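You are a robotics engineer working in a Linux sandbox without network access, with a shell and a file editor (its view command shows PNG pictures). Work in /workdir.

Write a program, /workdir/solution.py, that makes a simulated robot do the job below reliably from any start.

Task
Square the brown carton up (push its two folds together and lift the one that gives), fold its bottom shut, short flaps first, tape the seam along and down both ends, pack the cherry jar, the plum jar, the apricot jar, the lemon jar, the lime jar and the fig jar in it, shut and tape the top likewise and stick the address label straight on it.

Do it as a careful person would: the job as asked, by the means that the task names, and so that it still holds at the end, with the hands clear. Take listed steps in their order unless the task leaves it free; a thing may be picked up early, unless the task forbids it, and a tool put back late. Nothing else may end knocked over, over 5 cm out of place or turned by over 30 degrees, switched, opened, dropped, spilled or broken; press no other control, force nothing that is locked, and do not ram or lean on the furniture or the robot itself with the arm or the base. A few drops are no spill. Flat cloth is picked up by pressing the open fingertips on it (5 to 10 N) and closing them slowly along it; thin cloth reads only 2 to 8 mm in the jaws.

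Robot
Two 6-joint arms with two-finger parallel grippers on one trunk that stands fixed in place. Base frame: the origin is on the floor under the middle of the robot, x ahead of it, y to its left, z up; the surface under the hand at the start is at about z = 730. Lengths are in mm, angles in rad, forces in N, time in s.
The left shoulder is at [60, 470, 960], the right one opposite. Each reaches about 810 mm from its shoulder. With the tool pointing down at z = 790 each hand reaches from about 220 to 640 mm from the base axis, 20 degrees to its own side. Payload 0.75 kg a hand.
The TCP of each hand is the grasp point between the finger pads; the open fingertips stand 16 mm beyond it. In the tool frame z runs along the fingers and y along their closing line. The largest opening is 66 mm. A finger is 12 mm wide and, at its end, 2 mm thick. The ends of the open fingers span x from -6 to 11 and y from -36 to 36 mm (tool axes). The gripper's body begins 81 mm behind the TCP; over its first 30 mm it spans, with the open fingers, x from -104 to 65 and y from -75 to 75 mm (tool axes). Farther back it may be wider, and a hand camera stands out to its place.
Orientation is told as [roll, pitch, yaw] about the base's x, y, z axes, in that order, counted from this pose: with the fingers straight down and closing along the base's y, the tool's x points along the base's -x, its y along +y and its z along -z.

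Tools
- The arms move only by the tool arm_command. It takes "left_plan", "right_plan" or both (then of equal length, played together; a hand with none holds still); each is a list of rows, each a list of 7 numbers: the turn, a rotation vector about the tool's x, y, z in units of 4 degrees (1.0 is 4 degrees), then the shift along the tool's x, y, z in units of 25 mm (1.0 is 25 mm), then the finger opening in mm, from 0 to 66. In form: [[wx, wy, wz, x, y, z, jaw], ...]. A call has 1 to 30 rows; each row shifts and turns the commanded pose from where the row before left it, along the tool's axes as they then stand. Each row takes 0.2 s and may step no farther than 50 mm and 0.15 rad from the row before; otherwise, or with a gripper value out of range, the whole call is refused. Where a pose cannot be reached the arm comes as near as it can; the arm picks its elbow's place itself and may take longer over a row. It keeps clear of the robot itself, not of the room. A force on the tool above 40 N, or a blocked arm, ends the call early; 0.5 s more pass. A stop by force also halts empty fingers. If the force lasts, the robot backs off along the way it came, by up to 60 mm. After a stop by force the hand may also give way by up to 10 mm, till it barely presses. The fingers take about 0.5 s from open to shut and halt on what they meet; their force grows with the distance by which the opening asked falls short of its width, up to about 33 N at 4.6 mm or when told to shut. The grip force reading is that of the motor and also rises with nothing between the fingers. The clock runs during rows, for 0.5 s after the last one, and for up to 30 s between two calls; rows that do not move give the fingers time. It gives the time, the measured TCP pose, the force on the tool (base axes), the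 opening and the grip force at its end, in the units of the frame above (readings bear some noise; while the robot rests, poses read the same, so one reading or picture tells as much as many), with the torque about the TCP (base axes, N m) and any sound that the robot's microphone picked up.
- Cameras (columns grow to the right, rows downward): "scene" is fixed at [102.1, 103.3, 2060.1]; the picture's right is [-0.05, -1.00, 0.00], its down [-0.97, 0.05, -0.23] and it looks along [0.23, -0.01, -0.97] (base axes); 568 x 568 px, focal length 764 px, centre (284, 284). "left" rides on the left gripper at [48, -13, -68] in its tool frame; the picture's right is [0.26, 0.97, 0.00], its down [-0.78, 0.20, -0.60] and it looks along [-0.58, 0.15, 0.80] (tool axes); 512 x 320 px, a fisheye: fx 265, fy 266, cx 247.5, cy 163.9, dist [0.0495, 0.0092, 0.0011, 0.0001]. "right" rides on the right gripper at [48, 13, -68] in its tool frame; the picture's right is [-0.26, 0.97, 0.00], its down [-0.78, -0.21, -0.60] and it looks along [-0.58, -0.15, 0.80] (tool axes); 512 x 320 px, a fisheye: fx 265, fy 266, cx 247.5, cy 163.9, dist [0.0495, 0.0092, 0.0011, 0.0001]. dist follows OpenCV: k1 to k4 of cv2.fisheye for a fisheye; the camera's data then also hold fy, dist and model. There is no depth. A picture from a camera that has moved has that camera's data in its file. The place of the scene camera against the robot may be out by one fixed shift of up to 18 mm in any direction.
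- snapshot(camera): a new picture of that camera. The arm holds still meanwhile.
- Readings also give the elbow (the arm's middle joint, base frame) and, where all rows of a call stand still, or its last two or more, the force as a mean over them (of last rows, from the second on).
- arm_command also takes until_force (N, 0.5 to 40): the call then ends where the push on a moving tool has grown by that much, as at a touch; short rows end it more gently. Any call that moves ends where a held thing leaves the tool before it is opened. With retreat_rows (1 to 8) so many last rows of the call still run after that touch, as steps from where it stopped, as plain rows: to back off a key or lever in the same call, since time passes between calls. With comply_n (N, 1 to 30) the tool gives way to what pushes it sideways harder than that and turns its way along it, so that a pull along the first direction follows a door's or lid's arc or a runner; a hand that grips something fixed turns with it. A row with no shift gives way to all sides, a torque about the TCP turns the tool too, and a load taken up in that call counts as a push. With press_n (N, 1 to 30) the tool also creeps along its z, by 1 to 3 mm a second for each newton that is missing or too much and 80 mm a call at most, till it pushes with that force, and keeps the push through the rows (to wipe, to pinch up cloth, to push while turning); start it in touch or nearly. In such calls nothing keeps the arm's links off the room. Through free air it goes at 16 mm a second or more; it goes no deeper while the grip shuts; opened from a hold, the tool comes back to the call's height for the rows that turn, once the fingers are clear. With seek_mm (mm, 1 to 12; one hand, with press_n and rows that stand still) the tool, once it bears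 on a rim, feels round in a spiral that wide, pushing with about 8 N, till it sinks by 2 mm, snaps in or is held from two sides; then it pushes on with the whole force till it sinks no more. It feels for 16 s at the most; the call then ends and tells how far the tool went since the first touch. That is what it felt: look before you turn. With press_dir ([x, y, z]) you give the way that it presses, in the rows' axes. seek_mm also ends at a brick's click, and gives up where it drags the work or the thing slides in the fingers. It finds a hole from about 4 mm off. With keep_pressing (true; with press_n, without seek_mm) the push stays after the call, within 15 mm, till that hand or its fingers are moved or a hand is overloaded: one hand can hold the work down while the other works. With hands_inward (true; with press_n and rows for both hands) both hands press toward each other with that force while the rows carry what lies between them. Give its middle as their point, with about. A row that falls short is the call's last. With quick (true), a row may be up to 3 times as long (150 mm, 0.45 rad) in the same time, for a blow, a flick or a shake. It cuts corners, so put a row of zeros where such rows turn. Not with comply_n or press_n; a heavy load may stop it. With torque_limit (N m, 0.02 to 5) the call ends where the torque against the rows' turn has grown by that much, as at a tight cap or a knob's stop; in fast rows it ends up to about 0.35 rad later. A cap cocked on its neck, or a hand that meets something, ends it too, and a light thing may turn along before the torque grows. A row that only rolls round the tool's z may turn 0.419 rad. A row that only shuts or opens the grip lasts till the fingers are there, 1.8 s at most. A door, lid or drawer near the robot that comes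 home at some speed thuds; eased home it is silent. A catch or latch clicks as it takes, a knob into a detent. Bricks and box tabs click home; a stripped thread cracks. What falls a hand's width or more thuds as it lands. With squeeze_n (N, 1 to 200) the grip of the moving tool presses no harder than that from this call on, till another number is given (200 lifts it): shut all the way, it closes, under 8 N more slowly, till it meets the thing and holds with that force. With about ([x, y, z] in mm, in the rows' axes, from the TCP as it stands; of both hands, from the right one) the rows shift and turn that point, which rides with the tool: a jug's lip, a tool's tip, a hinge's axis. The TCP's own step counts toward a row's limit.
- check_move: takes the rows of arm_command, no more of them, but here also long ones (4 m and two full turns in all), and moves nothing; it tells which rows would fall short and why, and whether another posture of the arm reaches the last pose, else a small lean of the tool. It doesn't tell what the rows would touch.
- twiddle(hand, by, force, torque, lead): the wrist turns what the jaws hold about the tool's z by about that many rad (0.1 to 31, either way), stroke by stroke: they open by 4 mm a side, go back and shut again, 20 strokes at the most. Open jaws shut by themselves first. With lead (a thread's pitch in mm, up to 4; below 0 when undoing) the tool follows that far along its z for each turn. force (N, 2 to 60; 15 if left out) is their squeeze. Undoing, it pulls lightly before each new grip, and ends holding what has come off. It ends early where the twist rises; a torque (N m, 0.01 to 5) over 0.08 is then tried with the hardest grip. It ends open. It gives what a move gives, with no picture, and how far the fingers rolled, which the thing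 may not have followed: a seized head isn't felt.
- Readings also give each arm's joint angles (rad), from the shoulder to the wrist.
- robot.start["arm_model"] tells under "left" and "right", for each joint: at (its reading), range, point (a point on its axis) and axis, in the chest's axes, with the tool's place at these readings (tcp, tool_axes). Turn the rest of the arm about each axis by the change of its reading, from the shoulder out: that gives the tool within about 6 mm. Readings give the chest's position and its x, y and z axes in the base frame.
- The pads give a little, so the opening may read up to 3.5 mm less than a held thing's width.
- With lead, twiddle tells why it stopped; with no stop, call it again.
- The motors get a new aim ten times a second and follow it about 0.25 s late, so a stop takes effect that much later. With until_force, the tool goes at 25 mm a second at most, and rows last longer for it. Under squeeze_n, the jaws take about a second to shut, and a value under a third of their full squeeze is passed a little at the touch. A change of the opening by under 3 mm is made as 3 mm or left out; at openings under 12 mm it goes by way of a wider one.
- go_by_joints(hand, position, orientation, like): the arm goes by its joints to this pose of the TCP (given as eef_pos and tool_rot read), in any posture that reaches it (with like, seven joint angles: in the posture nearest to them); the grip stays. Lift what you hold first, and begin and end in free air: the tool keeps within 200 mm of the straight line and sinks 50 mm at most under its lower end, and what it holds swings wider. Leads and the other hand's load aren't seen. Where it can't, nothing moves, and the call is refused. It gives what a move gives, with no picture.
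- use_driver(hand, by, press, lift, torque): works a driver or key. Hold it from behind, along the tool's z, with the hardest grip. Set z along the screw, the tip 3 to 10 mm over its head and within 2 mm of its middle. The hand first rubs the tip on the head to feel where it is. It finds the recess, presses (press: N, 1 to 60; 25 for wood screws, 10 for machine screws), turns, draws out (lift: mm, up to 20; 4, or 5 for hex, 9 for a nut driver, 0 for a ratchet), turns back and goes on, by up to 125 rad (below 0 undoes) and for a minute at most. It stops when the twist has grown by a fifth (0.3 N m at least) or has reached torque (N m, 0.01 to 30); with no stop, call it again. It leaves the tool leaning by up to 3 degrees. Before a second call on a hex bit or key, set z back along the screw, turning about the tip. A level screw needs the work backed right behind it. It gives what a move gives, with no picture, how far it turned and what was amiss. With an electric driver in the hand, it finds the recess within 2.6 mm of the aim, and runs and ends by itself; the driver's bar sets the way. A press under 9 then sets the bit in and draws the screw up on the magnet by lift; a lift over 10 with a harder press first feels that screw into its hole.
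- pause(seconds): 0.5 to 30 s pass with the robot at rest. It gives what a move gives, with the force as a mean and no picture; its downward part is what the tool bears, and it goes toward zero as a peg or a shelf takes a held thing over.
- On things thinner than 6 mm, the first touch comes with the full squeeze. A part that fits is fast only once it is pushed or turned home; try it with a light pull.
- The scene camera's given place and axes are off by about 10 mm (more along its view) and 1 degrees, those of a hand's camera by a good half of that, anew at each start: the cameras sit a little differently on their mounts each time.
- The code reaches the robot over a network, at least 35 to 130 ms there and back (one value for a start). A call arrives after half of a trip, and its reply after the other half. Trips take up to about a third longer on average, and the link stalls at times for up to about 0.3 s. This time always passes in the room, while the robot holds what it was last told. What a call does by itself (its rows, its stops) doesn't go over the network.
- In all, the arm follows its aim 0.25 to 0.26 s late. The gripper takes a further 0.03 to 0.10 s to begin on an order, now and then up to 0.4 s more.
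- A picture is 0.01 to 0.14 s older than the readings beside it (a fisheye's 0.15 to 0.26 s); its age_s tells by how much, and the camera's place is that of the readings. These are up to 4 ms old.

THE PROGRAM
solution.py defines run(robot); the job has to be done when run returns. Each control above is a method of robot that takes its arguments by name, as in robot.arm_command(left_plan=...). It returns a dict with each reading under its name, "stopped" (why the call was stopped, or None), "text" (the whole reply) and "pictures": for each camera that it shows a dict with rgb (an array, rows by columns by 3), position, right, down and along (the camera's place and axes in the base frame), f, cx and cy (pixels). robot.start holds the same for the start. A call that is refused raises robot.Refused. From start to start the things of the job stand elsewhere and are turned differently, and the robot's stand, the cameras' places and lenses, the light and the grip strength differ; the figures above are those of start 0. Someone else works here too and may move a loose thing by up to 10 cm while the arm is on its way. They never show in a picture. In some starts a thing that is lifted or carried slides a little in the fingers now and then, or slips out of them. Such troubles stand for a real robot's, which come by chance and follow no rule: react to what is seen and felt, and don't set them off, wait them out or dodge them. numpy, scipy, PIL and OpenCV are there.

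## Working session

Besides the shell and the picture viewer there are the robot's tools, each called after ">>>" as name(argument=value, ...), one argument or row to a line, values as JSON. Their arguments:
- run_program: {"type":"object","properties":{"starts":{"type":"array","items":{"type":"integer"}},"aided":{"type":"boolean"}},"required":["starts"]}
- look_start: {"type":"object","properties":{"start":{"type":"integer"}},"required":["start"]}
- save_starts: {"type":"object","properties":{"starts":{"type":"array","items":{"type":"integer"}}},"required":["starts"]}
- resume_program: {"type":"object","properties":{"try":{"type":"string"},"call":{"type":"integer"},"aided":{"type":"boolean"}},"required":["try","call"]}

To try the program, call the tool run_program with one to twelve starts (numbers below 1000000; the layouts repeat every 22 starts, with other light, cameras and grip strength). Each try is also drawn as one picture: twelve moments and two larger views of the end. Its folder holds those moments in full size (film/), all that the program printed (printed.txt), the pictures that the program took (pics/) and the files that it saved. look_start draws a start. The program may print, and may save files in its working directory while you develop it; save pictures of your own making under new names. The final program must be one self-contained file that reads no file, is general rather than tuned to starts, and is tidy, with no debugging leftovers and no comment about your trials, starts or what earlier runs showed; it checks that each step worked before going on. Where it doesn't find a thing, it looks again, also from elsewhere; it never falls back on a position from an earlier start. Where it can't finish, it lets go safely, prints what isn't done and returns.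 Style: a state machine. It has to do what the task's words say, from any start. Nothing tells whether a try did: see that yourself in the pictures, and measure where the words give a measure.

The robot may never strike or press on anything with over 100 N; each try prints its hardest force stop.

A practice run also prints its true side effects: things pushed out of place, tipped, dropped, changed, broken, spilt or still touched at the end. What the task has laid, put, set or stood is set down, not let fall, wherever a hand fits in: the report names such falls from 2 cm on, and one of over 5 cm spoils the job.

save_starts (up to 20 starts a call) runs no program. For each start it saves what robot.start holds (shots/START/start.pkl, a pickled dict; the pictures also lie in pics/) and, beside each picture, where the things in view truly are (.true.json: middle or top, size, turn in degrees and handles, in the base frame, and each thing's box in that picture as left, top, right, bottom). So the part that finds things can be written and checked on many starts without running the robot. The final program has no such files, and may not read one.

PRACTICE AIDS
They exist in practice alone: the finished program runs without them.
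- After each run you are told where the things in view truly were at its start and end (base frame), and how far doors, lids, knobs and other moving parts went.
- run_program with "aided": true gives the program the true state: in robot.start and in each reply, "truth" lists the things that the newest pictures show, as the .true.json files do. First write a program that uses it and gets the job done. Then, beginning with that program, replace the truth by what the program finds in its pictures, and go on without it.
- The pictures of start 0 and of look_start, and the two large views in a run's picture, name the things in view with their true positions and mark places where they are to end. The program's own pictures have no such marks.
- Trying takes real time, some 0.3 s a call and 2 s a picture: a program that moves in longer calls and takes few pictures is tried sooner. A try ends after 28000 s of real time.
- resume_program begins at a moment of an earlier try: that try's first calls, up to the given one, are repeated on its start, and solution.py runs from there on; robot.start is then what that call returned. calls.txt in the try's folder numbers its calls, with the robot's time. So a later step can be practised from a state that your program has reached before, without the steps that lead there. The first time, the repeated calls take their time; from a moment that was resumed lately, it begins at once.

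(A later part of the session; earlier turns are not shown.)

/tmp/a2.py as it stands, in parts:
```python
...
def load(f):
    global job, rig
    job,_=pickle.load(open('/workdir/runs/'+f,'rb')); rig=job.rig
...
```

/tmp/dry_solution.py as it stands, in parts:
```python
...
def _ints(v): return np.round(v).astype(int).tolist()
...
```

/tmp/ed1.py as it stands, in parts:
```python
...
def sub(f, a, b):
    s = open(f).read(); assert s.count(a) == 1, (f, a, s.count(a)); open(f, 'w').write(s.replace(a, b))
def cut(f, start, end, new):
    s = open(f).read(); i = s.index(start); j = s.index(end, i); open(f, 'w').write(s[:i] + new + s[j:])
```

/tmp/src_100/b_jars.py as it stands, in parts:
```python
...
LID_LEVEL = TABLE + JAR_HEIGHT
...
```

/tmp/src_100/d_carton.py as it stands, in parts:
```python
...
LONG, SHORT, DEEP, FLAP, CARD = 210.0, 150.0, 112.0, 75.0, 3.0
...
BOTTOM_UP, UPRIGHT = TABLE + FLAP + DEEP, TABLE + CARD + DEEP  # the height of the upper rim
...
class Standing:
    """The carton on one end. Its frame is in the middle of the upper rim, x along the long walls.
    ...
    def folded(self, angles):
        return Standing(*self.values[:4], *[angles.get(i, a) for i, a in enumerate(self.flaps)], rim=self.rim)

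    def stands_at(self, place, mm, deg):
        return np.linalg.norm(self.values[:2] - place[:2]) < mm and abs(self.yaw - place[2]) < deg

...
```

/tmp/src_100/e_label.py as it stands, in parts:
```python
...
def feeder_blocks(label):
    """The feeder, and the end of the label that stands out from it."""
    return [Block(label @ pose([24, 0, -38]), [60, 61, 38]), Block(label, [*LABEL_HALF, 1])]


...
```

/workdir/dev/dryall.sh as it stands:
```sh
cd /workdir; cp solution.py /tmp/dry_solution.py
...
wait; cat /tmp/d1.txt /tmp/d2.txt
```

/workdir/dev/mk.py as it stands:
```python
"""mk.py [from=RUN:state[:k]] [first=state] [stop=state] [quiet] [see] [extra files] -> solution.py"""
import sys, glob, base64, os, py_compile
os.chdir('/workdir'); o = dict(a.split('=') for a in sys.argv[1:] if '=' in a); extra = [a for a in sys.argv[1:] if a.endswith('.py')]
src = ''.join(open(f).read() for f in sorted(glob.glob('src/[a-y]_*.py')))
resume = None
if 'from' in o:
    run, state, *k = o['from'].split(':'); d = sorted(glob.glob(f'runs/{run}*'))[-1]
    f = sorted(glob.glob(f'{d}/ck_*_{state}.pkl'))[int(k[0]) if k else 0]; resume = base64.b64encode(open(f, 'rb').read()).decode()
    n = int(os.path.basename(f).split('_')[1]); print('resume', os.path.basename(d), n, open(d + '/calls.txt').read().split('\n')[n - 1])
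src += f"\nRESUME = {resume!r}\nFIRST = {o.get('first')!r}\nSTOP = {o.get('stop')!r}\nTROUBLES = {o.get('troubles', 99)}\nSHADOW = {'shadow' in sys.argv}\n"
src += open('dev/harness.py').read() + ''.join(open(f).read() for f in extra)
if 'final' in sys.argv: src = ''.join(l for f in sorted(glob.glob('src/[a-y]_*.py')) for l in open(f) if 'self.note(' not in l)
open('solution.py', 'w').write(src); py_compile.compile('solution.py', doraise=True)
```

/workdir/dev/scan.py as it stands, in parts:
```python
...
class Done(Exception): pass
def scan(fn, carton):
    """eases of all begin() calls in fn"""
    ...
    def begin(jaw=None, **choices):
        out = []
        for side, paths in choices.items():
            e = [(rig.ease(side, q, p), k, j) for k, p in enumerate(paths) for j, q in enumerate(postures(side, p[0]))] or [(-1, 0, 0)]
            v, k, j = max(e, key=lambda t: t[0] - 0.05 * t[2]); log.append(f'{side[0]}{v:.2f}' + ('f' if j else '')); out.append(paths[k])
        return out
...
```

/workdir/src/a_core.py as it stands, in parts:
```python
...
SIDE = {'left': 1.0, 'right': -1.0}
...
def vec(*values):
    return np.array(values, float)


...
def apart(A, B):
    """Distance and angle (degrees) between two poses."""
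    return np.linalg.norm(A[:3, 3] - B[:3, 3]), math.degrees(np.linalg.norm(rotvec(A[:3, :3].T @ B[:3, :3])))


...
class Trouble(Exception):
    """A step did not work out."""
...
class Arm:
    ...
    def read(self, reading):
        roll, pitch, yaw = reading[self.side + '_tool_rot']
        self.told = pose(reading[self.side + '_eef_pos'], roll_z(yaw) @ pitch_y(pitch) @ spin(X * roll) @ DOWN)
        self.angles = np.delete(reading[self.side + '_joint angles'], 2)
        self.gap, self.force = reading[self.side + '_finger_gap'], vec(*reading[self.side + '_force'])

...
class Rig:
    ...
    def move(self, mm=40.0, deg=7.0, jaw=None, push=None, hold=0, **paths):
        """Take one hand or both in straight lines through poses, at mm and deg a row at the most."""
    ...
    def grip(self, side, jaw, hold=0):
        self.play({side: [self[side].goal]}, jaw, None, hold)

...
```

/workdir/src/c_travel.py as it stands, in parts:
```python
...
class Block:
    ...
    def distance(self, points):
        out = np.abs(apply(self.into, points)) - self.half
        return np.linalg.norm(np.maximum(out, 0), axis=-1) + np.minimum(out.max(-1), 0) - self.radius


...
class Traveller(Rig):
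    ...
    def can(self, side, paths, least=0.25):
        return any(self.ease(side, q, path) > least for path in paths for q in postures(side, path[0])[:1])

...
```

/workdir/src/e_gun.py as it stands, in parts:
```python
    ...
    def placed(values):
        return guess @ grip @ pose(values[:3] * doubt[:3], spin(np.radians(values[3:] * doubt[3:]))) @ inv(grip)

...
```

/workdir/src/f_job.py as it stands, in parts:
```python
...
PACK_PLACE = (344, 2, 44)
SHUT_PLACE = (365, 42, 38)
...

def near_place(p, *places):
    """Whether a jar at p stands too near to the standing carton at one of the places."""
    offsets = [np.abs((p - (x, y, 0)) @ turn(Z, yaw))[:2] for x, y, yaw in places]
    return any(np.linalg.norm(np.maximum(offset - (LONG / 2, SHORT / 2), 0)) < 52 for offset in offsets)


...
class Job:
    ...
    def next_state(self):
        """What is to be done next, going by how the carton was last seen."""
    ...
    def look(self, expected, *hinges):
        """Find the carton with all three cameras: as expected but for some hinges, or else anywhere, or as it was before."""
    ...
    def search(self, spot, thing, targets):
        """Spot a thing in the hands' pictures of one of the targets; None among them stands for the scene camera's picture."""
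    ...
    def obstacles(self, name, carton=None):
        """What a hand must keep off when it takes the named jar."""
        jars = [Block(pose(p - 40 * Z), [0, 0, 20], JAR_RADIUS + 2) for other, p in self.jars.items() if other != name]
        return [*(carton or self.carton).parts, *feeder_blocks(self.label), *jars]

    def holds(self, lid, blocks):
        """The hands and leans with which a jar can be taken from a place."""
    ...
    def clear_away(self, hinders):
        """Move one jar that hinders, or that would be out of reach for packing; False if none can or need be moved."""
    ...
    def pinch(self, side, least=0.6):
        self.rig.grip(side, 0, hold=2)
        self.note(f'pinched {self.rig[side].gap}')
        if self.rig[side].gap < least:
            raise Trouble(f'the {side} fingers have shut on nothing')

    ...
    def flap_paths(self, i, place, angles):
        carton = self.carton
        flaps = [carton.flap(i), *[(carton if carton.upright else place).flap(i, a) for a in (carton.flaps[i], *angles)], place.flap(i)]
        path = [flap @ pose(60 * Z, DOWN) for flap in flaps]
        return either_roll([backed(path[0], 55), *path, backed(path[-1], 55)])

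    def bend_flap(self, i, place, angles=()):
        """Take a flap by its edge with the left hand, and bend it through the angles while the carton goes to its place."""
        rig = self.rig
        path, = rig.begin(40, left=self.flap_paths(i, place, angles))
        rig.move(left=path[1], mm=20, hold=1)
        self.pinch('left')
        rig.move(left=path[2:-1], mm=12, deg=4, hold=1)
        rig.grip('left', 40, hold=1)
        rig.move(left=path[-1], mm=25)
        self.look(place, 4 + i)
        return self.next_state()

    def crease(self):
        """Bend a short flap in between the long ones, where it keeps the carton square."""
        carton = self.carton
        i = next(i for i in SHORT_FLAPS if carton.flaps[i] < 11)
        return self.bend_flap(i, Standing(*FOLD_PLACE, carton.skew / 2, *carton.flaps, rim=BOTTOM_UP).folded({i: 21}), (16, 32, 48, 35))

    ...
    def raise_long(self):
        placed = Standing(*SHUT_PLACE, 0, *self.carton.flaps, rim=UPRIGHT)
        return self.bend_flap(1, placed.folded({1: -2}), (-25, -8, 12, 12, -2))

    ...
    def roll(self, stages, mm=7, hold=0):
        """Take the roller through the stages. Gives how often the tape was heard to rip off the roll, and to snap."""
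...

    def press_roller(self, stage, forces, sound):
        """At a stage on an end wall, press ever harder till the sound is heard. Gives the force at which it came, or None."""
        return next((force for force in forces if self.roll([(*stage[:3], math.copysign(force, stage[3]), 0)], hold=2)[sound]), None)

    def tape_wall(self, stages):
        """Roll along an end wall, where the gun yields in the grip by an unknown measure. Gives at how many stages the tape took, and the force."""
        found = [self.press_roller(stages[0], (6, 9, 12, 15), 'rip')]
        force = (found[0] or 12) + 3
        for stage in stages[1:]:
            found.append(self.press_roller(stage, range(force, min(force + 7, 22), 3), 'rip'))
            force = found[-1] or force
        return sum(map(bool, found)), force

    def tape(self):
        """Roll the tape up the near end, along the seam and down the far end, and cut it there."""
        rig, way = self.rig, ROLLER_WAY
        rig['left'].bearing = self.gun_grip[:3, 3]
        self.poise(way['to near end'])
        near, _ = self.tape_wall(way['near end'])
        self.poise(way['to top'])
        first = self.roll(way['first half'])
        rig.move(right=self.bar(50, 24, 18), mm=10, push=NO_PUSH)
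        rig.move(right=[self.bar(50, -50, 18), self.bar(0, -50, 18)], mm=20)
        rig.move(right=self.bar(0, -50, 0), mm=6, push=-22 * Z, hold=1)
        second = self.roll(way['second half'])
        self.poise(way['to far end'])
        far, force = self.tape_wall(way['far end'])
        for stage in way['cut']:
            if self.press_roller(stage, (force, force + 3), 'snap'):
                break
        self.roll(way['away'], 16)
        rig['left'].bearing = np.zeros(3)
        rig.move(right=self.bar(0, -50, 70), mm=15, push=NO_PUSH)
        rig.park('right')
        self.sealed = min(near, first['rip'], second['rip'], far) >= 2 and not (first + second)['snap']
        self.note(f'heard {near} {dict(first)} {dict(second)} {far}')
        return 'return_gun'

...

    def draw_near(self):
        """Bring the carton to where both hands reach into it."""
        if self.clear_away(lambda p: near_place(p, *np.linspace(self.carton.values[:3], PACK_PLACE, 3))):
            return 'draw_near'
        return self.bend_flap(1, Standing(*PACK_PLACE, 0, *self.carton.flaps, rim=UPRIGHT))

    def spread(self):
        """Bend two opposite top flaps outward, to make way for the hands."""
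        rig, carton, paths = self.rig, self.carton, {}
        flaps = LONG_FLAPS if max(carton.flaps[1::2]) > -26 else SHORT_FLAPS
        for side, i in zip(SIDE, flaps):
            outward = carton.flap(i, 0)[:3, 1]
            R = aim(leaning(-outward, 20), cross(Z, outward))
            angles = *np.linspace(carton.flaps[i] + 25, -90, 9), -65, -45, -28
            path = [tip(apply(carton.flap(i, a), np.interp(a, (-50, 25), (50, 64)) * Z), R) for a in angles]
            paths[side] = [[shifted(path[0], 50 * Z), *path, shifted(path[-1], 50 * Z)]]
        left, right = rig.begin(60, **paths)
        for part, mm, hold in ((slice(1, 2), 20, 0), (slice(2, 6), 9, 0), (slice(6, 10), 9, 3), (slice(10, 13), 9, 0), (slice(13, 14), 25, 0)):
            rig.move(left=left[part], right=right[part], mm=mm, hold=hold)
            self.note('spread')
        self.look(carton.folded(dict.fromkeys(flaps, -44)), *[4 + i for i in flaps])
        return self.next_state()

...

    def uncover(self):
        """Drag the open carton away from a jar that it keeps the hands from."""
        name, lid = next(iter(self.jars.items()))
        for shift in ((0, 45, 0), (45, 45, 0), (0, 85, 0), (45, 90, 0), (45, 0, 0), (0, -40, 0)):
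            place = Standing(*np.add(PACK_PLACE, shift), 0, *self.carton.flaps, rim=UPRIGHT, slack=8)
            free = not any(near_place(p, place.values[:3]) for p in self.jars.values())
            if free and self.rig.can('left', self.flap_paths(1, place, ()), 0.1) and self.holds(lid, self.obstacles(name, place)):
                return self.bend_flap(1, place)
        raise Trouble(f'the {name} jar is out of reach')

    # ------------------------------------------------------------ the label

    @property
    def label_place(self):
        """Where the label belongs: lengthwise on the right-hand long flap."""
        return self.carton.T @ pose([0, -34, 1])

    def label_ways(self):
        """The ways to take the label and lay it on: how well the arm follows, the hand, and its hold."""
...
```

```bash
cd /workdir && python3 - <<'E'
import re,glob,numpy as np
v=[]
for f in sorted(glob.glob('/workdir/runs/098_*/log.txt')+glob.glob('/workdir/runs/100_*/log.txt')):
    for l in open(f):
        m=re.search(r'\((-?120.5),(-\d+)\) f(-?\d+) \{(.*?)\} L e\[(.*?)\] (\d+)d',l)
        if m: v.append((round(np.linalg.norm(eval(m[5])),1),f[14:25],m[1],m[2],m[3]))
print(len(v),sorted(v)[-24:])
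E
cat > /tmp/ed3.py <<'E'
exec(open('/tmp/ed1.py').read())
J='src/f_job.py'
cut(J,"    def press_roller(self","    def tape_wall(self",'''    def press_roller(self, stage, forces, sound):
        """At a stage on an end wall, press ever harder till the sound is heard. Gives the force at which it came, or None."""
        for force in forces:
            heard = self.roll([(*stage[:3], math.copysign(force, stage[3]), 0)], hold=2)
            if apart(self.rig['left'].at, self.rig['left'].aimed)[0] > 19:
                raise Trouble('the roller has come off the end wall')
            if heard[sound]:
                return force
        return None

''')
sub(J,'''        for stage in way['cut']:
            if self.press_roller(stage, (force, force + 3), 'snap'):
                break
''','''        cut = any(self.press_roller(stage, (force, force + 3), 'snap') for stage in way['cut'])
''')
sub(J,"self.sealed = min(near,","self.sealed = cut and min(near,")
cut(J,"    def bend_flap(self","    def crease(self",'''    def bend_flap(self, i, place, angles=(), side='left'):
        """Take a flap by its edge, and bend it through the angles while the carton goes to its place."""
        rig = self.rig
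        path, = rig.begin(40, **{side: self.flap_paths(i, place, angles)})
        rig.move(**{side: path[1]}, mm=20, hold=1)
        self.pinch(side)
        rig.move(**{side: path[2:-1]}, mm=12, deg=4, hold=1)
        rig.grip(side, 40, hold=1)
        rig.move(**{side: path[-1]}, mm=25)
        self.look(place, 4 + i)
        return self.next_state()

''')
cut(J,"    def draw_near(self","    def spread(self",'''    def drag(self, place):
        """Drag the open carton to a place by one of its flaps. Gives the next state, or None if no hand can."""
        for i, side in ((1, 'left'), (3, 'right'), (0, 'left'), (2, 'right'), (2, 'left'), (0, 'right')):
            if self.rig.can(side, self.flap_paths(i, place, ()), 0.08):
                return self.bend_flap(i, place, (), side)
        return None

    def draw_near(self):
        """Bring the carton to where both hands reach into it."""
        if self.clear_away(lambda p: near_place(p, *np.linspace(self.carton.values[:3], PACK_PLACE, 3))):
            return 'draw_near'
        places = (self.carton.values[:3] * (1 - share) + share * vec(*PACK_PLACE) for share in (1, 0.5))
        return next(filter(None, (self.drag(self.carton.moved(place)) for place in places)), 'recover')

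''')
cut(J,"    def uncover(self","    # ------------------------------------------------------------ the label",'''    def uncover(self):
        """Drag the open carton away from a jar that it keeps the hands from."""
        name, lid = next(iter(self.jars.items()))
        shifts = product((0, -20, 40), (0, 45, -40, 85, 125, 165), (0, -25, 25))
        for place in PACK_PLACE + vec(*sorted(shifts, key=lambda shift: np.linalg.norm(np.multiply(shift, (1, 1, 3))))[1:]):
            if not any(near_place(p, *np.linspace(self.carton.values[:3], place, 3)[1:], room=35) for p in self.jars.values()):
                state = self.holds(lid, self.obstacles(name, self.carton.moved(place, slack=10))) and self.drag(self.carton.moved(place))
                if state:
                    return state
        raise Trouble(f'the {name} jar is out of reach')

''')
sub(J,"def near_place(p, *places):","def near_place(p, *places, room=52):")
sub(J,"(LONG / 2, SHORT / 2), 0)) < 52","(LONG / 2, SHORT / 2), 0)) < room")
sub(J,'''        placed = Standing(*SHUT_PLACE, 0, *self.carton.flaps, rim=UPRIGHT)
        return self.bend_flap(1, placed.folded({1: -2}), (-25, -8, 12, 12, -2))''','''        return self.bend_flap(1, self.carton.moved(SHUT_PLACE).folded({1: -2}), (-25, -8, 12, 12, -2))''')
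sub('src/d_carton.py',"    def stands_at(self","    def moved(self, place, slack=0.0):\n        return Standing(*place, 0, *self.flaps, rim=self.rim, slack=slack)\n\n    def stands_at(self")
E
python3 /tmp/ed3.py; cat > /tmp/mc1.py <<'E'
exec(open('/workdir/dev/scan.py').read())
import time
job,_=pickle.load(open('/workdir/runs/100_start44/ck_636_uncover.pkl','rb')); rig=job.rig
for s in SIDE: rig[s].offset[:]=0
job.bend_flap=lambda i,place,angles,side: (i,side,_ints(place.values[:3]-PACK_PLACE))
job.carton=Standing(*PACK_PLACE,0,-44,-44,-44,-44,rim=UPRIGHT)
xs=range(int(sys.argv[1]),int(sys.argv[2]),30); used=Counter()
for x in xs[::-1]:
    row=''
    for y in range(420,-331,-30):
        p=vec(x,y,LID_LEVEL); job.jars={'a':p}
        if near_place(p,PACK_PLACE,room=28) or feeder_blocks(job.label)[0].distance(p-20*Z)<28: row+=' #'; continue
        if job.holds(p,job.obstacles('a')): row+=' .'; continue
        if not job.holds(p,feeder_blocks(job.label)): row+=' X'; continue
        try: r=job.uncover(); row+=' u'; used[str(r)]+=1
        except Trouble: row+=' ?'
    print(x,row,flush=True)
print(used)
E
(timeout 570 python3 /tmp/mc1.py 470 720 > /tmp/mc1a.txt & timeout 570 python3 /tmp/mc1.py 200 470 > /tmp/mc1b.txt; wait); echo "    $(for y in $(seq 420 -60 -330); do printf '%4d' $y; done)"; cat /tmp/mc1a.txt /tmp/mc1b.txt
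```

```text
317 [(np.float64(11.0), '100_start51', '120.5', '-50', '12'), (np.float64(11.1), '100_start53', '120.5', '-28', '12'), (np.float64(11.4), '098_start32', '-120.5', '-27', '-15'), (np.float64(11.4), '098_start36', '-120.5', '-27', '-15'), (np.float64(11.7), '100_start53', '120.5', '-50', '12'), (np.float64(11.8), '100_start64', '-120.5', '-27', '-12'), (np.float64(11.9), '100_start64', '-120.5', '-8', '-12'), (np.float64(12.4), '098_start36', '-120.5', '-8', '-15'), (np.float64(12.4), '100_start56', '120.5', '-50', '12'), (np.float64(12.7), '100_start56', '120.5', '-28', '12'), (np.float64(14.4), '098_start32', '-120.5', '-27', '-18'), (np.float64(16.1), '100_start63', '120.5', '-7', '9'), (np.float64(18.9), '098_start32', '-120.5', '-27', '-21'), (np.float64(19.0), '098_start32', '-120.5', '-8', '-18'), (np.float64(19.1), '098_start32', '-120.5', '-8', '-21'), (np.float64(21.0), '098_start32', '-120.5', '-8', '-15'), (np.float64(21.3), '100_start63', '120.5', '-7', '12'), (np.float64(23.9), '100_start63', '120.5', '-7', '15'), (np.float64(25.6), '100_start63', '120.5', '-28', '15'), (np.float64(26.6), '100_start63', '120.5', '-50', '15'), (np.float64(32.0), '100_start63', '120.5', '-50', '15'), (np.float64(33.4), '100_start63', '120.5', '-50', '18'), (np.float64(34.5), '100_start63', '120.5', '-50', '15'), (np.float64(36.4), '100_start63', '120.5', '-50', '18')]
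     420 360 300 240 180 120  60   0 -60-120-180-240-300
710  X X X X X X X X X X X X X X X # # # # # # . . . . .
680  X X X X X X X X X X X X X X X # # # # # # . . . . .
650  . . . . . . . . . . . . X X X # # # # # # . . . . .
620  . . . . . . . . . . . . . u X # # # # # # . . . . .
590  . . . . . . . . . . . . . u ? # # # # # # . . . . .
560  . . . . . . . . . . . . . u u u # # . . . . . . . .
530  . . . . . . . . . . . . . u u u u . . . . . . . . .
500  . . . . . . . . . . . . . u u u . . . . . . . . . .
470  . . . . . . . . . . . . # # # u . . . . . . . . . .
Counter({"(1, 'left', [-20, -40, 0])": 3, "(1, 'left', [0, -40, 0])": 2, "(1, 'left', [-20, 45, 0])": 2, "(1, 'left', [0, 45, 0])": 2, "(0, 'left', [-20, 125, 0])": 1, "(0, 'left', [0, 165, 0])": 1, "(0, 'left', [0, 125, 0])": 1, "(1, 'left', [-20, 0, 0])": 1})
440  . . . . . . . . . . . # # # # # . . . . . . . . . .
410  . . . . . . . . . . # # # # # # # . . . . . . . . .
380  . . . . . . . . . # # # # # # # # # . . . . . . . .
350  . . . . . . . . . # # # # # # # # # # . . . . . . .
320  . . . . . . . . . . # # # # # # # # # # . . . . . .
290  . . . . . . . . . . . # # # # # # # # . . . . . . .
260  . . . . . . . . . . . u # # # # # # u . . . . . . .
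230  . . . . . . . . . . . u u # # # # u u . . . . . . .
200  . . . . . . . . . u u u ? ? # # u u u u u . . . . .
Counter({"(1, 'left', [0, -40, 0])": 3, "(1, 'left', [40, -40, 0])": 3, "(1, 'left', [40, 45, 0])": 3, "(1, 'left', [0, 45, 0])": 2, "(0, 'left', [40, 125, 0])": 1, "(1, 'left', [40, 85, 0])": 1, "(1, 'left', [40, 0, 0])": 1})
```

```bash
cd /workdir && python3 dev/mk.py troubles=0 >/dev/null && (sh dev/dryall.sh > /tmp/dry.txt 2>&1 &) ; for r in 096_start0 096_start9 097_start4 098_start24 098_start36; do echo == $r; f=runs/$r/log.txt; n=$(grep -n -m1 'TROUBLE.*held thing' $f | cut -d: -f1); sed -n "$((n-5)),$((n+1))p" $f | cut -c1-175 | sed -E 's/ t\[[^]]*\]//; s/the commanded pose.*one//'; sed -n "$((n+2)),\$p" $f | grep -E '^[a-zA-Z]' | head -8 | cut -c1-80 | tr '\n' '|'; echo; done
```

```text
== 096_start0
     #40 r n3 lag[-2,3,-4] 1d dq[0.1,0.6,-0.3,1.0,-0.2,-0.1] F[-2,-3,1] g46.8
     #41 r n6 lag[1,7,16] 2d dq[0.2,-1.3,-1.1,0.6,0.7,-0.0] F[0,-1,-3] g48.0
  [58] lifted R e[0,3,-2] 0d F[0,-1,-3] g48 L[408,257,0,2]
  note: ['stopped in row 1 (right hand): the held thing left the tool; ']
     #42 r n5 lag[17,-108,4] 1d dq[-12.5,-11.6,17.3,4.3,-6.8,-14.6] F[-2,-2,-1] g0.0
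TROUBLE make_room a move was cut short: stopped in row 1 (right hand): the held thing left the tool;  [1596, 1589, 1576, 868, 2292, 8
  [59] at R e[0,0,1] 0d F[-2,-2,-1] g0 L[408,257,0,2]
recover @43|make_room @53|make_room @62|make_room @82|make_room @101|slide @101|make_room @115|square @115|
== 096_start9
     #390 l n17 lag[0,2,-3] 1d dq[0.2,0.6,0.0,2.2,0.5,-2.3] F[-4,0,3] g55.8
     #391 l n3 lag[-1,2,-3] 1d dq[0.2,0.5,0.0,2.4,0.4,-2.4] F[-5,0,3] g22.7
  [620] pinched 22.7 L e[7,-9,1] 2d F[-5,0,3] g23 S[328,44,35,0,84,89,85,90]
  note: ['stopped in row 5 (left hand): the held thing left the tool; ']
     #392 l n23 lag[-5,5,136] 2d dq[0.2,-21.5,-8.3,-69.1,-35.7,67.8] F[-1,0,1] g0.0
TROUBLE fetch_gun a move was cut short: stopped in row 5 (left hand): the held thing left the tool;  [1867, 384, 408]
  [622] at L e[0,0,1] 0d F[-1,0,1] g0 S[328,44,35,0,84,89,85,90] roller[472,144,-158] h180 ax[0,57]
recover @393|fetch_gun @403|aim_gun @422|hold_shut @429|tape @436|return_gun @478|
== 097_start4
     #39 r n6 lag[4,6,-2] 1d dq[-0.0,1.1,-1.7,0.5,0.1,0.0] F[-2,-4,2] g65.9
  [56] at jar R e[3,-2,1] 0d F[-2,-4,2] g66 L[442,223,-12,2]
     #40 r n3 lag[4,5,-2] 1d dq[-0.2,0.9,-1.6,0.7,0.4,-0.8] F[-6,-6,2] g46.4
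  note: ['stopped in row 6 (right hand): the held thing left the tool; ']
     #41 r n6 lag[7,7,24] 2d dq[-0.1,-1.4,-2.3,0.5,1.6,-0.2] F[0,0,1] g0.0
TROUBLE make_room a move was cut short: stopped in row 6 (right hand): the held thing left the tool;  [1596, 1589, 1575, 1539, 384, 4
  [60] at R e[0,0,1] 0d F[0,0,1] g0 L[442,223,-12,2]

== 098_start24
     #523 r n6 lag[-8,-11,57] 1d dq[-0.5,-7.5,2.2,-1.2,5.9,1.1] F[-9,-4,2] g66.0
  [846] at jar R e[0,3,2] 0d F[-9,-4,2] g66 S[353,11,47,0,-44,-43,-43,-40]
     #524 r n3 lag[-1,3,-2] 0d dq[0.5,0.1,-0.1,-0.4,-0.2,0.6] F[-10,-4,2] g46.5
  note: ['stopped in row 5 (right hand): the held thing left the tool; ']
     #525 r n6 lag[7,15,-73] 1d dq[1.3,8.7,-1.8,0.4,-7.6,-0.5] F[-1,0,1] g0.0
TROUBLE pack a move was cut short: stopped in row 5 (right hand): the held thing left the tool;  [2114, 1581, 391, 404, 429]
  [849] at R e[0,0,1] 0d F[-1,0,1] g0 S[353,10,47,0,-44,-43,-43,-40]
recover @526|pack @538|pack @563|fold_short @586|raise_long @600|fold_over @613|fetch_gun @652|aim_gun @692|
== 098_start36
     #78 r n6 lag[-4,-9,53] 1d dq[-0.4,-6.7,1.5,0.8,6.0,-0.5] F[-4,-6,1] g65.9
  [101] at jar R e[1,-1,-2] 0d F[-4,-6,1] g66 L[475,325,-38,2]
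     #79 r n3 lag[1,1,-7] 1d dq[-0.3,0.9,-0.6,0.8,-0.3,-0.6] F[-4,-8,2] g47.0
  note: ['stopped in row 6 (right hand): the held thing left the tool; ']
     #80 r n6 lag[7,11,-97] 1d dq[-0.3,11.1,-0.9,0.8,-10.8,-0.5] F[0,1,1] g0.0
TROUBLE make_room a move was cut short: stopped in row 6 (right hand): the held thing left the tool;  [1638, 1631, 1617, 1581, 391, 4
  [105] at R e[0,-1,0] 0d F[0,1,1] g0 L[475,325,-38,2]
recover @81|make_room @93|make_room @119|make_room @152|slide @152|make_room @166|slide @166|make_room @178|
```

```bash
cd /workdir && for s in 45 47 51 56 61 63 64; do echo == $s; grep -v '^     #' runs/100_start$s/log.txt | grep -E '^[a-zA-Z]|look' | cut -c1-130 | awk '{printf "%s|", $0} END{print ""}' | sed -E 's/ +/ /g; s/\[[0-9]+\] look [0-9-]+ //g; s/ err\[[^]]*\]//g; s/ @[0-9]+//g; s/pack\| \[[0-9.]*\] S\[[^]]*\]\|/P /g; s/TROUBLE ([a-z_]*)[^|]*/T!\1/g' | sed -E 's/^.*spread\|/.../' | cut -c1-900; grep -h 'label \[' runs/100_start$s/log.txt | cut -c1-100; done
```

```text
== 45
... [0.98] S[346,0,44,0,-45,-41,-44,-44]|P P P P P P P P P fold_short| [0.95] S[342,16,41,0,77,-40,78,-44]|raise_long| [0.94] S[363,37,37,0,76,-7,78,-44]|fold_over| [0.94] S[366,31,39,0,87,45,87,-44]|press_long| [0.95] S[361,37,39,0,87,51,87,49]|fetch_gun|aim_gun|hold_shut|tape|return_gun| [0.97] S[361,37,38,-1,87,90,87,90]|fetch_label|lay_label|smooth_label|check_label|
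  [1370] label [[5.7,0.7],[5.3,0.5],[5.7,0.8]] true [-1,-39,0] -1 {'name': 'address label','centre':
== 47
... [0.97] S[345,5,44,0,-40,-41,-43,-42]|P P P P P P fold_short| [0.96] S[334,-2,45,0,78,-40,71,-42]|raise_long| [0.96] S[357,36,38,-2,78,-5,71,-42]|fold_over| [0.95] S[361,22,40,0,87,43,87,-41]|press_long| [0.95] S[355,28,40,0,87,50,87,51]|fetch_gun|T!fetch_gun|recover| [0.96] S[355,28,39,0,87,51,87,51]|fetch_gun|aim_gun|hold_shut|tape|return_gun| [0.96] S[355,28,40,0,87,90,87,90]|fetch_label|lay_label|smooth_label|check_label|
  [1360] label [[6.0,0.6],[6.0,0.9],[7.1,0.6]] true [-3,-32,0] -0 {'name': 'address label','centre':
== 51
... [0.98] S[350,2,43,1,-44,-43,-43,-43]|P P P P P P fold_short| [0.95] S[347,3,46,0,78,-42,78,-43]|raise_long| [0.94] S[358,38,37,-1,76,-4,78,-43]|fold_over| [0.95] S[364,29,38,0,87,47,87,-41]|press_long| [0.95] S[360,33,38,0,87,51,87,50]|fetch_gun|T!fetch_gun|recover| [0.95] S[360,33,38,0,87,51,87,50]|fetch_gun|aim_gun|hold_shut|tape|return_gun| [0.94] S[360,33,38,0,87,90,87,90]|fetch_label|lay_label|smooth_label|check_label|
  [1350] label [[7.8,1.2],[7.3,1.1],[7.9,1.0]] true [-5,-36,0] -1 {'name': 'address label','centre':
== 56
... [0.98] S[336,3,44,0,-45,-41,-43,-41]|P P P P P P fold_short| [0.96] S[341,4,45,0,78,-39,77,-41]|raise_long| [0.96] S[362,36,36,0,78,-7,77,-40]|fold_over| [0.96] S[366,29,38,0,87,46,87,-39]|press_long| [0.96] S[362,34,38,0,87,51,87,49]|fetch_gun|aim_gun|hold_shut|tape|return_gun| [0.97] S[362,34,38,0,87,90,87,90]|fetch_label|lay_label|smooth_label|check_label|
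  [1293] label [[3.6,1.2],[3.2,1.3],[3.4,1.0]] true [-1,-37,0] -2 {'name': 'address label','centre':
== 61
... [0.98] S[340,8,44,0,-45,-42,-45,-43]|P P P P draw_near| [0.97] S[345,2,44,0,-41,-39,-38,-43]|P P P P fold_short| [0.94] S[346,-1,45,0,78,-39,78,-43]|raise_long| [0.93] S[364,38,36,0,78,-9,78,-43]|fold_over| [0.93] S[366,33,38,0,87,48,87,-43]|press_long| [0.95] S[360,40,38,0,87,52,87,51]|fetch_gun|aim_gun|hold_shut|tape|return_gun| [0.93] S[360,40,38,-1,87,90,87,90]|fetch_label|lay_label|smooth_label|check_label|
  [1405] label [[11.0,3.3],[10.7,3.4],[11.4,3.5]] true [-6,-25,0] 3 {'name': 'address label','centre
== 63
... [0.97] S[348,4,43,1,-45,-43,-46,-44]|P P P P P P fold_short| [0.95] S[346,3,44,0,72,-42,79,-44]|raise_long| [0.93] S[360,36,36,0,72,-8,82,-43]|fold_over| [0.94] S[363,32,36,0,87,48,87,-43]|press_long| [0.95] S[359,39,37,0,87,52,87,50]|fetch_gun|aim_gun|hold_shut|tape|return_gun| [0.96] S[359,39,37,0,87,90,87,90]|fetch_label|lay_label|smooth_label|check_label|
  [1406] label [[8.3,2.3],[8.9,2.3],[7.7,2.2]] true [-3,-36,0] -2 {'name': 'address label','centre':
== 64
... [0.97] S[347,2,43,0,-42,-41,-44,-44]|P P P P P P P P fold_short| [0.95] S[350,11,44,0,78,-40,78,-44]|raise_long| [0.93] S[359,35,36,0,78,-6,79,-44]|fold_over| [0.95] S[362,33,36,0,87,48,88,-43]|press_long| [0.95] S[357,39,38,0,87,52,88,50]|fetch_gun|aim_gun|hold_shut|tape|return_gun|T!return_gun|recover|return_gun|T!return_gun|recover|return_gun|T!return_gun|recover|return_gun|T!return_gun|recover|return_gun|T!return_gun|recover|return_gun|T!return_gun|
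```

```bash
cd /workdir; cat /tmp/dry.txt | tail -80; ps aux | grep python | head
```

```text
    w['room'] = min(w.get('room', 999), min((bl.distance(pts[2:]) - rad[2:] + (50 if j == 0 else 0)).min() for j, bl in enumerate(ROOM)))
                                                                                                                                  ^^^^
NameError: name 'ROOM' is not defined
    w['room'] = min(w.get('room', 999), min((bl.distance(pts[2:]) - rad[2:] + (50 if j == 0 else 0)).min() for j, bl in enumerate(ROOM)))
                                                                                                                                  ^^^^
NameError: name 'ROOM' is not defined
    w['room'] = min(w.get('room', 999), min((bl.distance(pts[2:]) - rad[2:] + (50 if j == 0 else 0)).min() for j, bl in enumerate(ROOM)))
                                                                                                                                  ^^^^
NameError: name 'ROOM' is not defined
    w['room'] = min(w.get('room', 999), min((bl.distance(pts[2:]) - rad[2:] + (50 if j == 0 else 0)).min() for j, bl in enumerate(ROOM)))
                                                                                                                                  ^^^^
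NameError: name 'ROOM' is not defined
    w['room'] = min(w.get('room', 999), min((bl.distance(pts[2:]) - rad[2:] + (50 if j == 0 else 0)).min() for j, bl in enumerate(ROOM)))
                                                                                                                                  ^^^^
NameError: name 'ROOM' is not defined
    w['room'] = min(w.get('room', 999), min((bl.distance(pts[2:]) - rad[2:] + (50 if j == 0 else 0)).min() for j, bl in enumerate(ROOM)))
                                                                                                                                  ^^^^
NameError: name 'ROOM' is not defined
    w['room'] = min(w.get('room', 999), min((bl.distance(pts[2:]) - rad[2:] + (50 if j == 0 else 0)).min() for j, bl in enumerate(ROOM)))
                                                                                                                                  ^^^^
NameError: name 'ROOM' is not defined
    w['room'] = min(w.get('room', 999), min((bl.distance(pts[2:]) - rad[2:] + (50 if j == 0 else 0)).min() for j, bl in enumerate(ROOM)))
                                                                                                                                  ^^^^
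NameError: name 'ROOM' is not defined
    w['room'] = min(w.get('room', 999), min((bl.distance(pts[2:]) - rad[2:] + (50 if j == 0 else 0)).min() for j, bl in enumerate(ROOM)))
                                                                                                                                  ^^^^
NameError: name 'ROOM' is not defined
    w['room'] = min(w.get('room', 999), min((bl.distance(pts[2:]) - rad[2:] + (50 if j == 0 else 0)).min() for j, bl in enumerate(ROOM)))
                                                                                                                                  ^^^^
NameError: name 'ROOM' is not defined
    w['room'] = min(w.get('room', 999), min((bl.distance(pts[2:]) - rad[2:] + (50 if j == 0 else 0)).min() for j, bl in enumerate(ROOM)))
                                                                                                                                  ^^^^
NameError: name 'ROOM' is not defined
    w['room'] = min(w.get('room', 999), min((bl.distance(pts[2:]) - rad[2:] + (50 if j == 0 else 0)).min() for j, bl in enumerate(ROOM)))
                                                                                                                                  ^^^^
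NameError: name 'ROOM' is not defined
    w['room'] = min(w.get('room', 999), min((bl.distance(pts[2:]) - rad[2:] + (50 if j == 0 else 0)).min() for j, bl in enumerate(ROOM)))
                                                                                                                                  ^^^^
NameError: name 'ROOM' is not defined
    w['room'] = min(w.get('room', 999), min((bl.distance(pts[2:]) - rad[2:] + (50 if j == 0 else 0)).min() for j, bl in enumerate(ROOM)))
                                                                                                                                  ^^^^
NameError: name 'ROOM' is not defined
    w['room'] = min(w.get('room', 999), min((bl.distance(pts[2:]) - rad[2:] + (50 if j == 0 else 0)).min() for j, bl in enumerate(ROOM)))
                                                                                                                                  ^^^^
NameError: name 'ROOM' is not defined
    w['room'] = min(w.get('room', 999), min((bl.distance(pts[2:]) - rad[2:] + (50 if j == 0 else 0)).min() for j, bl in enumerate(ROOM)))
                                                                                                                                  ^^^^
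NameError: name 'ROOM' is not defined
    w['room'] = min(w.get('room', 999), min((bl.distance(pts[2:]) - rad[2:] + (50 if j == 0 else 0)).min() for j, bl in enumerate(ROOM)))
                                                                                                                                  ^^^^
NameError: name 'ROOM' is not defined
    w['room'] = min(w.get('room', 999), min((bl.distance(pts[2:]) - rad[2:] + (50 if j == 0 else 0)).min() for j, bl in enumerate(ROOM)))
                                                                                                                                  ^^^^
NameError: name 'ROOM' is not defined
    w['room'] = min(w.get('room', 999), min((bl.distance(pts[2:]) - rad[2:] + (50 if j == 0 else 0)).min() for j, bl in enumerate(ROOM)))
                                                                                                                                  ^^^^
NameError: name 'ROOM' is not defined
    w['room'] = min(w.get('room', 999), min((bl.distance(pts[2:]) - rad[2:] + (50 if j == 0 else 0)).min() for j, bl in enumerate(ROOM)))
                                                                                                                                  ^^^^
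NameError: name 'ROOM' is not defined
    w['room'] = min(w.get('room', 999), min((bl.distance(pts[2:]) - rad[2:] + (50 if j == 0 else 0)).min() for j, bl in enumerate(ROOM)))
                                                                                                                                  ^^^^
NameError: name 'ROOM' is not defined
    w['room'] = min(w.get('room', 999), min((bl.distance(pts[2:]) - rad[2:] + (50 if j == 0 else 0)).min() for j, bl in enumerate(ROOM)))
                                                                                                                                  ^^^^
NameError: name 'ROOM' is not defined
agent    18003  0.0  0.0   4320  2624 ?        S    21:18   0:00 grep python
```

```bash
cd /workdir; cat dev/dryall.sh; cat dev/dry.py; cat dev/dry_stubs.py; wc -l src/*.py
```

```text
cd /workdir; cp solution.py /tmp/dry_solution.py
(for s in 0 1 2 3 4 5 6 7 8 9 10; do timeout 200 python3 dev/dry.py $s 2>&1 | tail -3; done > /tmp/d1.txt) &
(for s in 11 12 13 14 15 16 17 18 19 20 21; do timeout 200 python3 dev/dry.py $s 2>&1 | tail -3; done > /tmp/d2.txt) &
wait; cat /tmp/d1.txt /tmp/d2.txt
"""dry run of solution.py on a kinematic stand-in"""
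import sys, pickle, time
sys.path.insert(0, '/workdir/dev')
exec(compile(open('/tmp/dry_solution.py').read(), 'solution.py', 'exec'))
from layouts import flat, true_things
DRY = True; st = int(sys.argv[1]) if len(sys.argv) > 1 else 0
c, yaw, a, b = flat(st); DRY_FLAT = (*(c + 75 * b), yaw, 2)
PLAY[:] = 0; SAG[:] = 0; STIFFNESS[:] = 1e9
class Fake:
    class Refused(Exception): pass
    def __init__(s):
        s.start = pickle.load(open(f'/workdir/shots/{st}/start.pkl', 'rb')); s.start.pop('truth', None); s.t = 0; s.q = {k: np.delete(s.start[k + '_joint angles'], 2) for k in SIDE}; s.jaw = {k: 66 for k in SIDE}; s.worst = {}
    def reply(s):
        r = dict(s.start, text='', stopped=None, time=s.t)
        for k in SIDE:
            T = forward(k, s.q[k]); R = T[:3, :3] @ DOWN
            r.update({k + '_eef_pos': T[:3, 3], k + '_joint angles': np.insert(s.q[k], 2, 0), k + '_finger_gap': s.jaw[k], k + '_tool_rot': [math.atan2(R[2, 1], R[2, 2]), -math.asin(np.clip(R[2, 0], -1, 1)), math.atan2(R[1, 0], R[0, 0])]})
        return r
    def arm_command(s, **p):
        plans = {k: p[k + '_plan'] for k in SIDE if k + '_plan' in p}; n = len(next(iter(plans.values()))); s.t += 0.2 * n + 0.7
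        for i in range(n):
            for k, rows in plans.items():
                r = rows[i]; q = nearest_posture(k, forward(k, s.q[k]) @ pose(np.array(r[3:6]) * 25, spin(np.radians(r[:3]) * 4)), s.q[k]); s.q[k] = q; s.jaw[k] = r[6]
                w = s.worst.setdefault(G.state, {}); w[k] = min(w.get(k, 9), margin(k, q)); pts, rad = arm_balls(k, q)
                w['room'] = min(w.get('room', 999), min((bl.distance(pts[2:]) - rad[2:] + (50 if j == 0 else 0)).min() for j, bl in enumerate(ROOM)))
            (p1, r1), (p2, r2) = [arm_balls(k, s.q[k]) for k in SIDE]; w['arms'] = min(w.get('arms', 999), (np.linalg.norm(p1[:, None] - p2, axis=-1) - r1[:, None] - r2).min()); w['t'] = s.t
        return s.reply()
    def go_by_joints(s, hand, like, **k): s.q[hand] = np.delete(like, 2); s.t += 2; return s.reply()
    def pause(s, seconds): s.t += seconds; return s.reply()
    def snapshot(s, camera): return s.reply()
def calibrate(rig, pictures): return {k: vec(*true_things(st)[k + ' jar']['centre'][:2], LID_LEVEL) for k in JARS if k + ' jar' in true_things(st)}
_init = Job.__init__
def _i(self, robot):
    global G, JOB; _init(self, robot); G = self.rig; JOB = self
Job.__init__ = _i
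exec(open('/workdir/dev/dry_stubs.py').read())
LOG = []; import faulthandler; faulthandler.dump_traceback_later(190, exit=True)
_log = lambda *a: (LOG.append(str(a[0]).split()[0]), a[0] == 'TROUBLE' and print(*a))
R = Fake(); t0 = time.time(); run(R)
if 'v' in sys.argv:
    for k, w in R.worst.items(): print(f'{k:12s}', ' '.join(f'{a}={b:.2f}' if a in SIDE else f'{a}={b:.0f}' for a, b in w.items()))
print(f"start {st}: {G.state} t={R.t:.0f} jar moves {getattr(R, 'moves', 0)} slides {LOG.count('slide')} cpu {time.time() - t0:.0f}", {k: (round(w['room']), round(w['arms'])) for k, w in R.worst.items() if w['room'] < -5 or w['arms'] < -10})
def bare_spots(picture):
    self = JOB; lo = {21: -125, 3: -225, 14: -225}.get(st, -275); out = []; B = feeder_blocks(self.label)
    for x in range(260, 610, 15):
        for y in range(lo, 400, 15):
            p = vec(x, y, LID_LEVEL)
            if min(b.distance(p) for b in B) > 44 and self.carton.block().distance(vec(x, y, 735)) > 44: out.append(p)
    return out
def spot_label(picture):
    t = true_things(st).get('address label', {'centre': [600, -100, 805], 'yaw': -90}); return None if G.state == 'lay_label' else pose(t['centre'], turn(Z, t['yaw'] + 90))
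def trace_label(picture, label): return label
def spot_carton(picture, guess): return Lying(*DRY_FLAT)
def spot_gun(picture): return pose([550, 459, 755])
def held_gun(*a): return gun_grip(38 + 17 * (st % 2))
Job.spot_jar = lambda self, picture, name: self.jars.get(name, vec(560, -200, LID_LEVEL))
Rig.picture = lambda self, camera: None
_grip = Rig.grip
def _g(self, side, jaw, hold=0):
    _grip(self, side, (47 if self.state in ('make_room', 'pack', 'draw_near') and 'take_jar' in [f.name for f in traceback.extract_stack()] else 22 if self.state == 'fetch_gun' else 2) if jaw == 0 else jaw, hold)
Rig.grip = _g
Rig.touch_down = lambda self, *sides, reach=0: [6] * len(sides)
_spans = iter(range(10 ** 6, 0, -20)); Folds.span = lambda self, rig: next(_spans)
_roll = Job.roll
def _r(self, *a, **k): _roll(self, *a, **k); return Counter(rip=3, snap=int(a[0][0][2] == 56))
Job.roll = _r
_sj = Job.set_jar
def _sj2(self, side, path, jaw):
    R.moves = getattr(R, 'moves', 0) + 1; _sj(self, side, path, jaw)
Job.set_jar = _sj2
   486 src/a_core.py
   184 src/b_jars.py
    79 src/c_fit.py
   189 src/c_travel.py
   164 src/d_carton.py
   104 src/e_gun.py
    81 src/e_label.py
   990 src/f_job.py
  2277 total
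```

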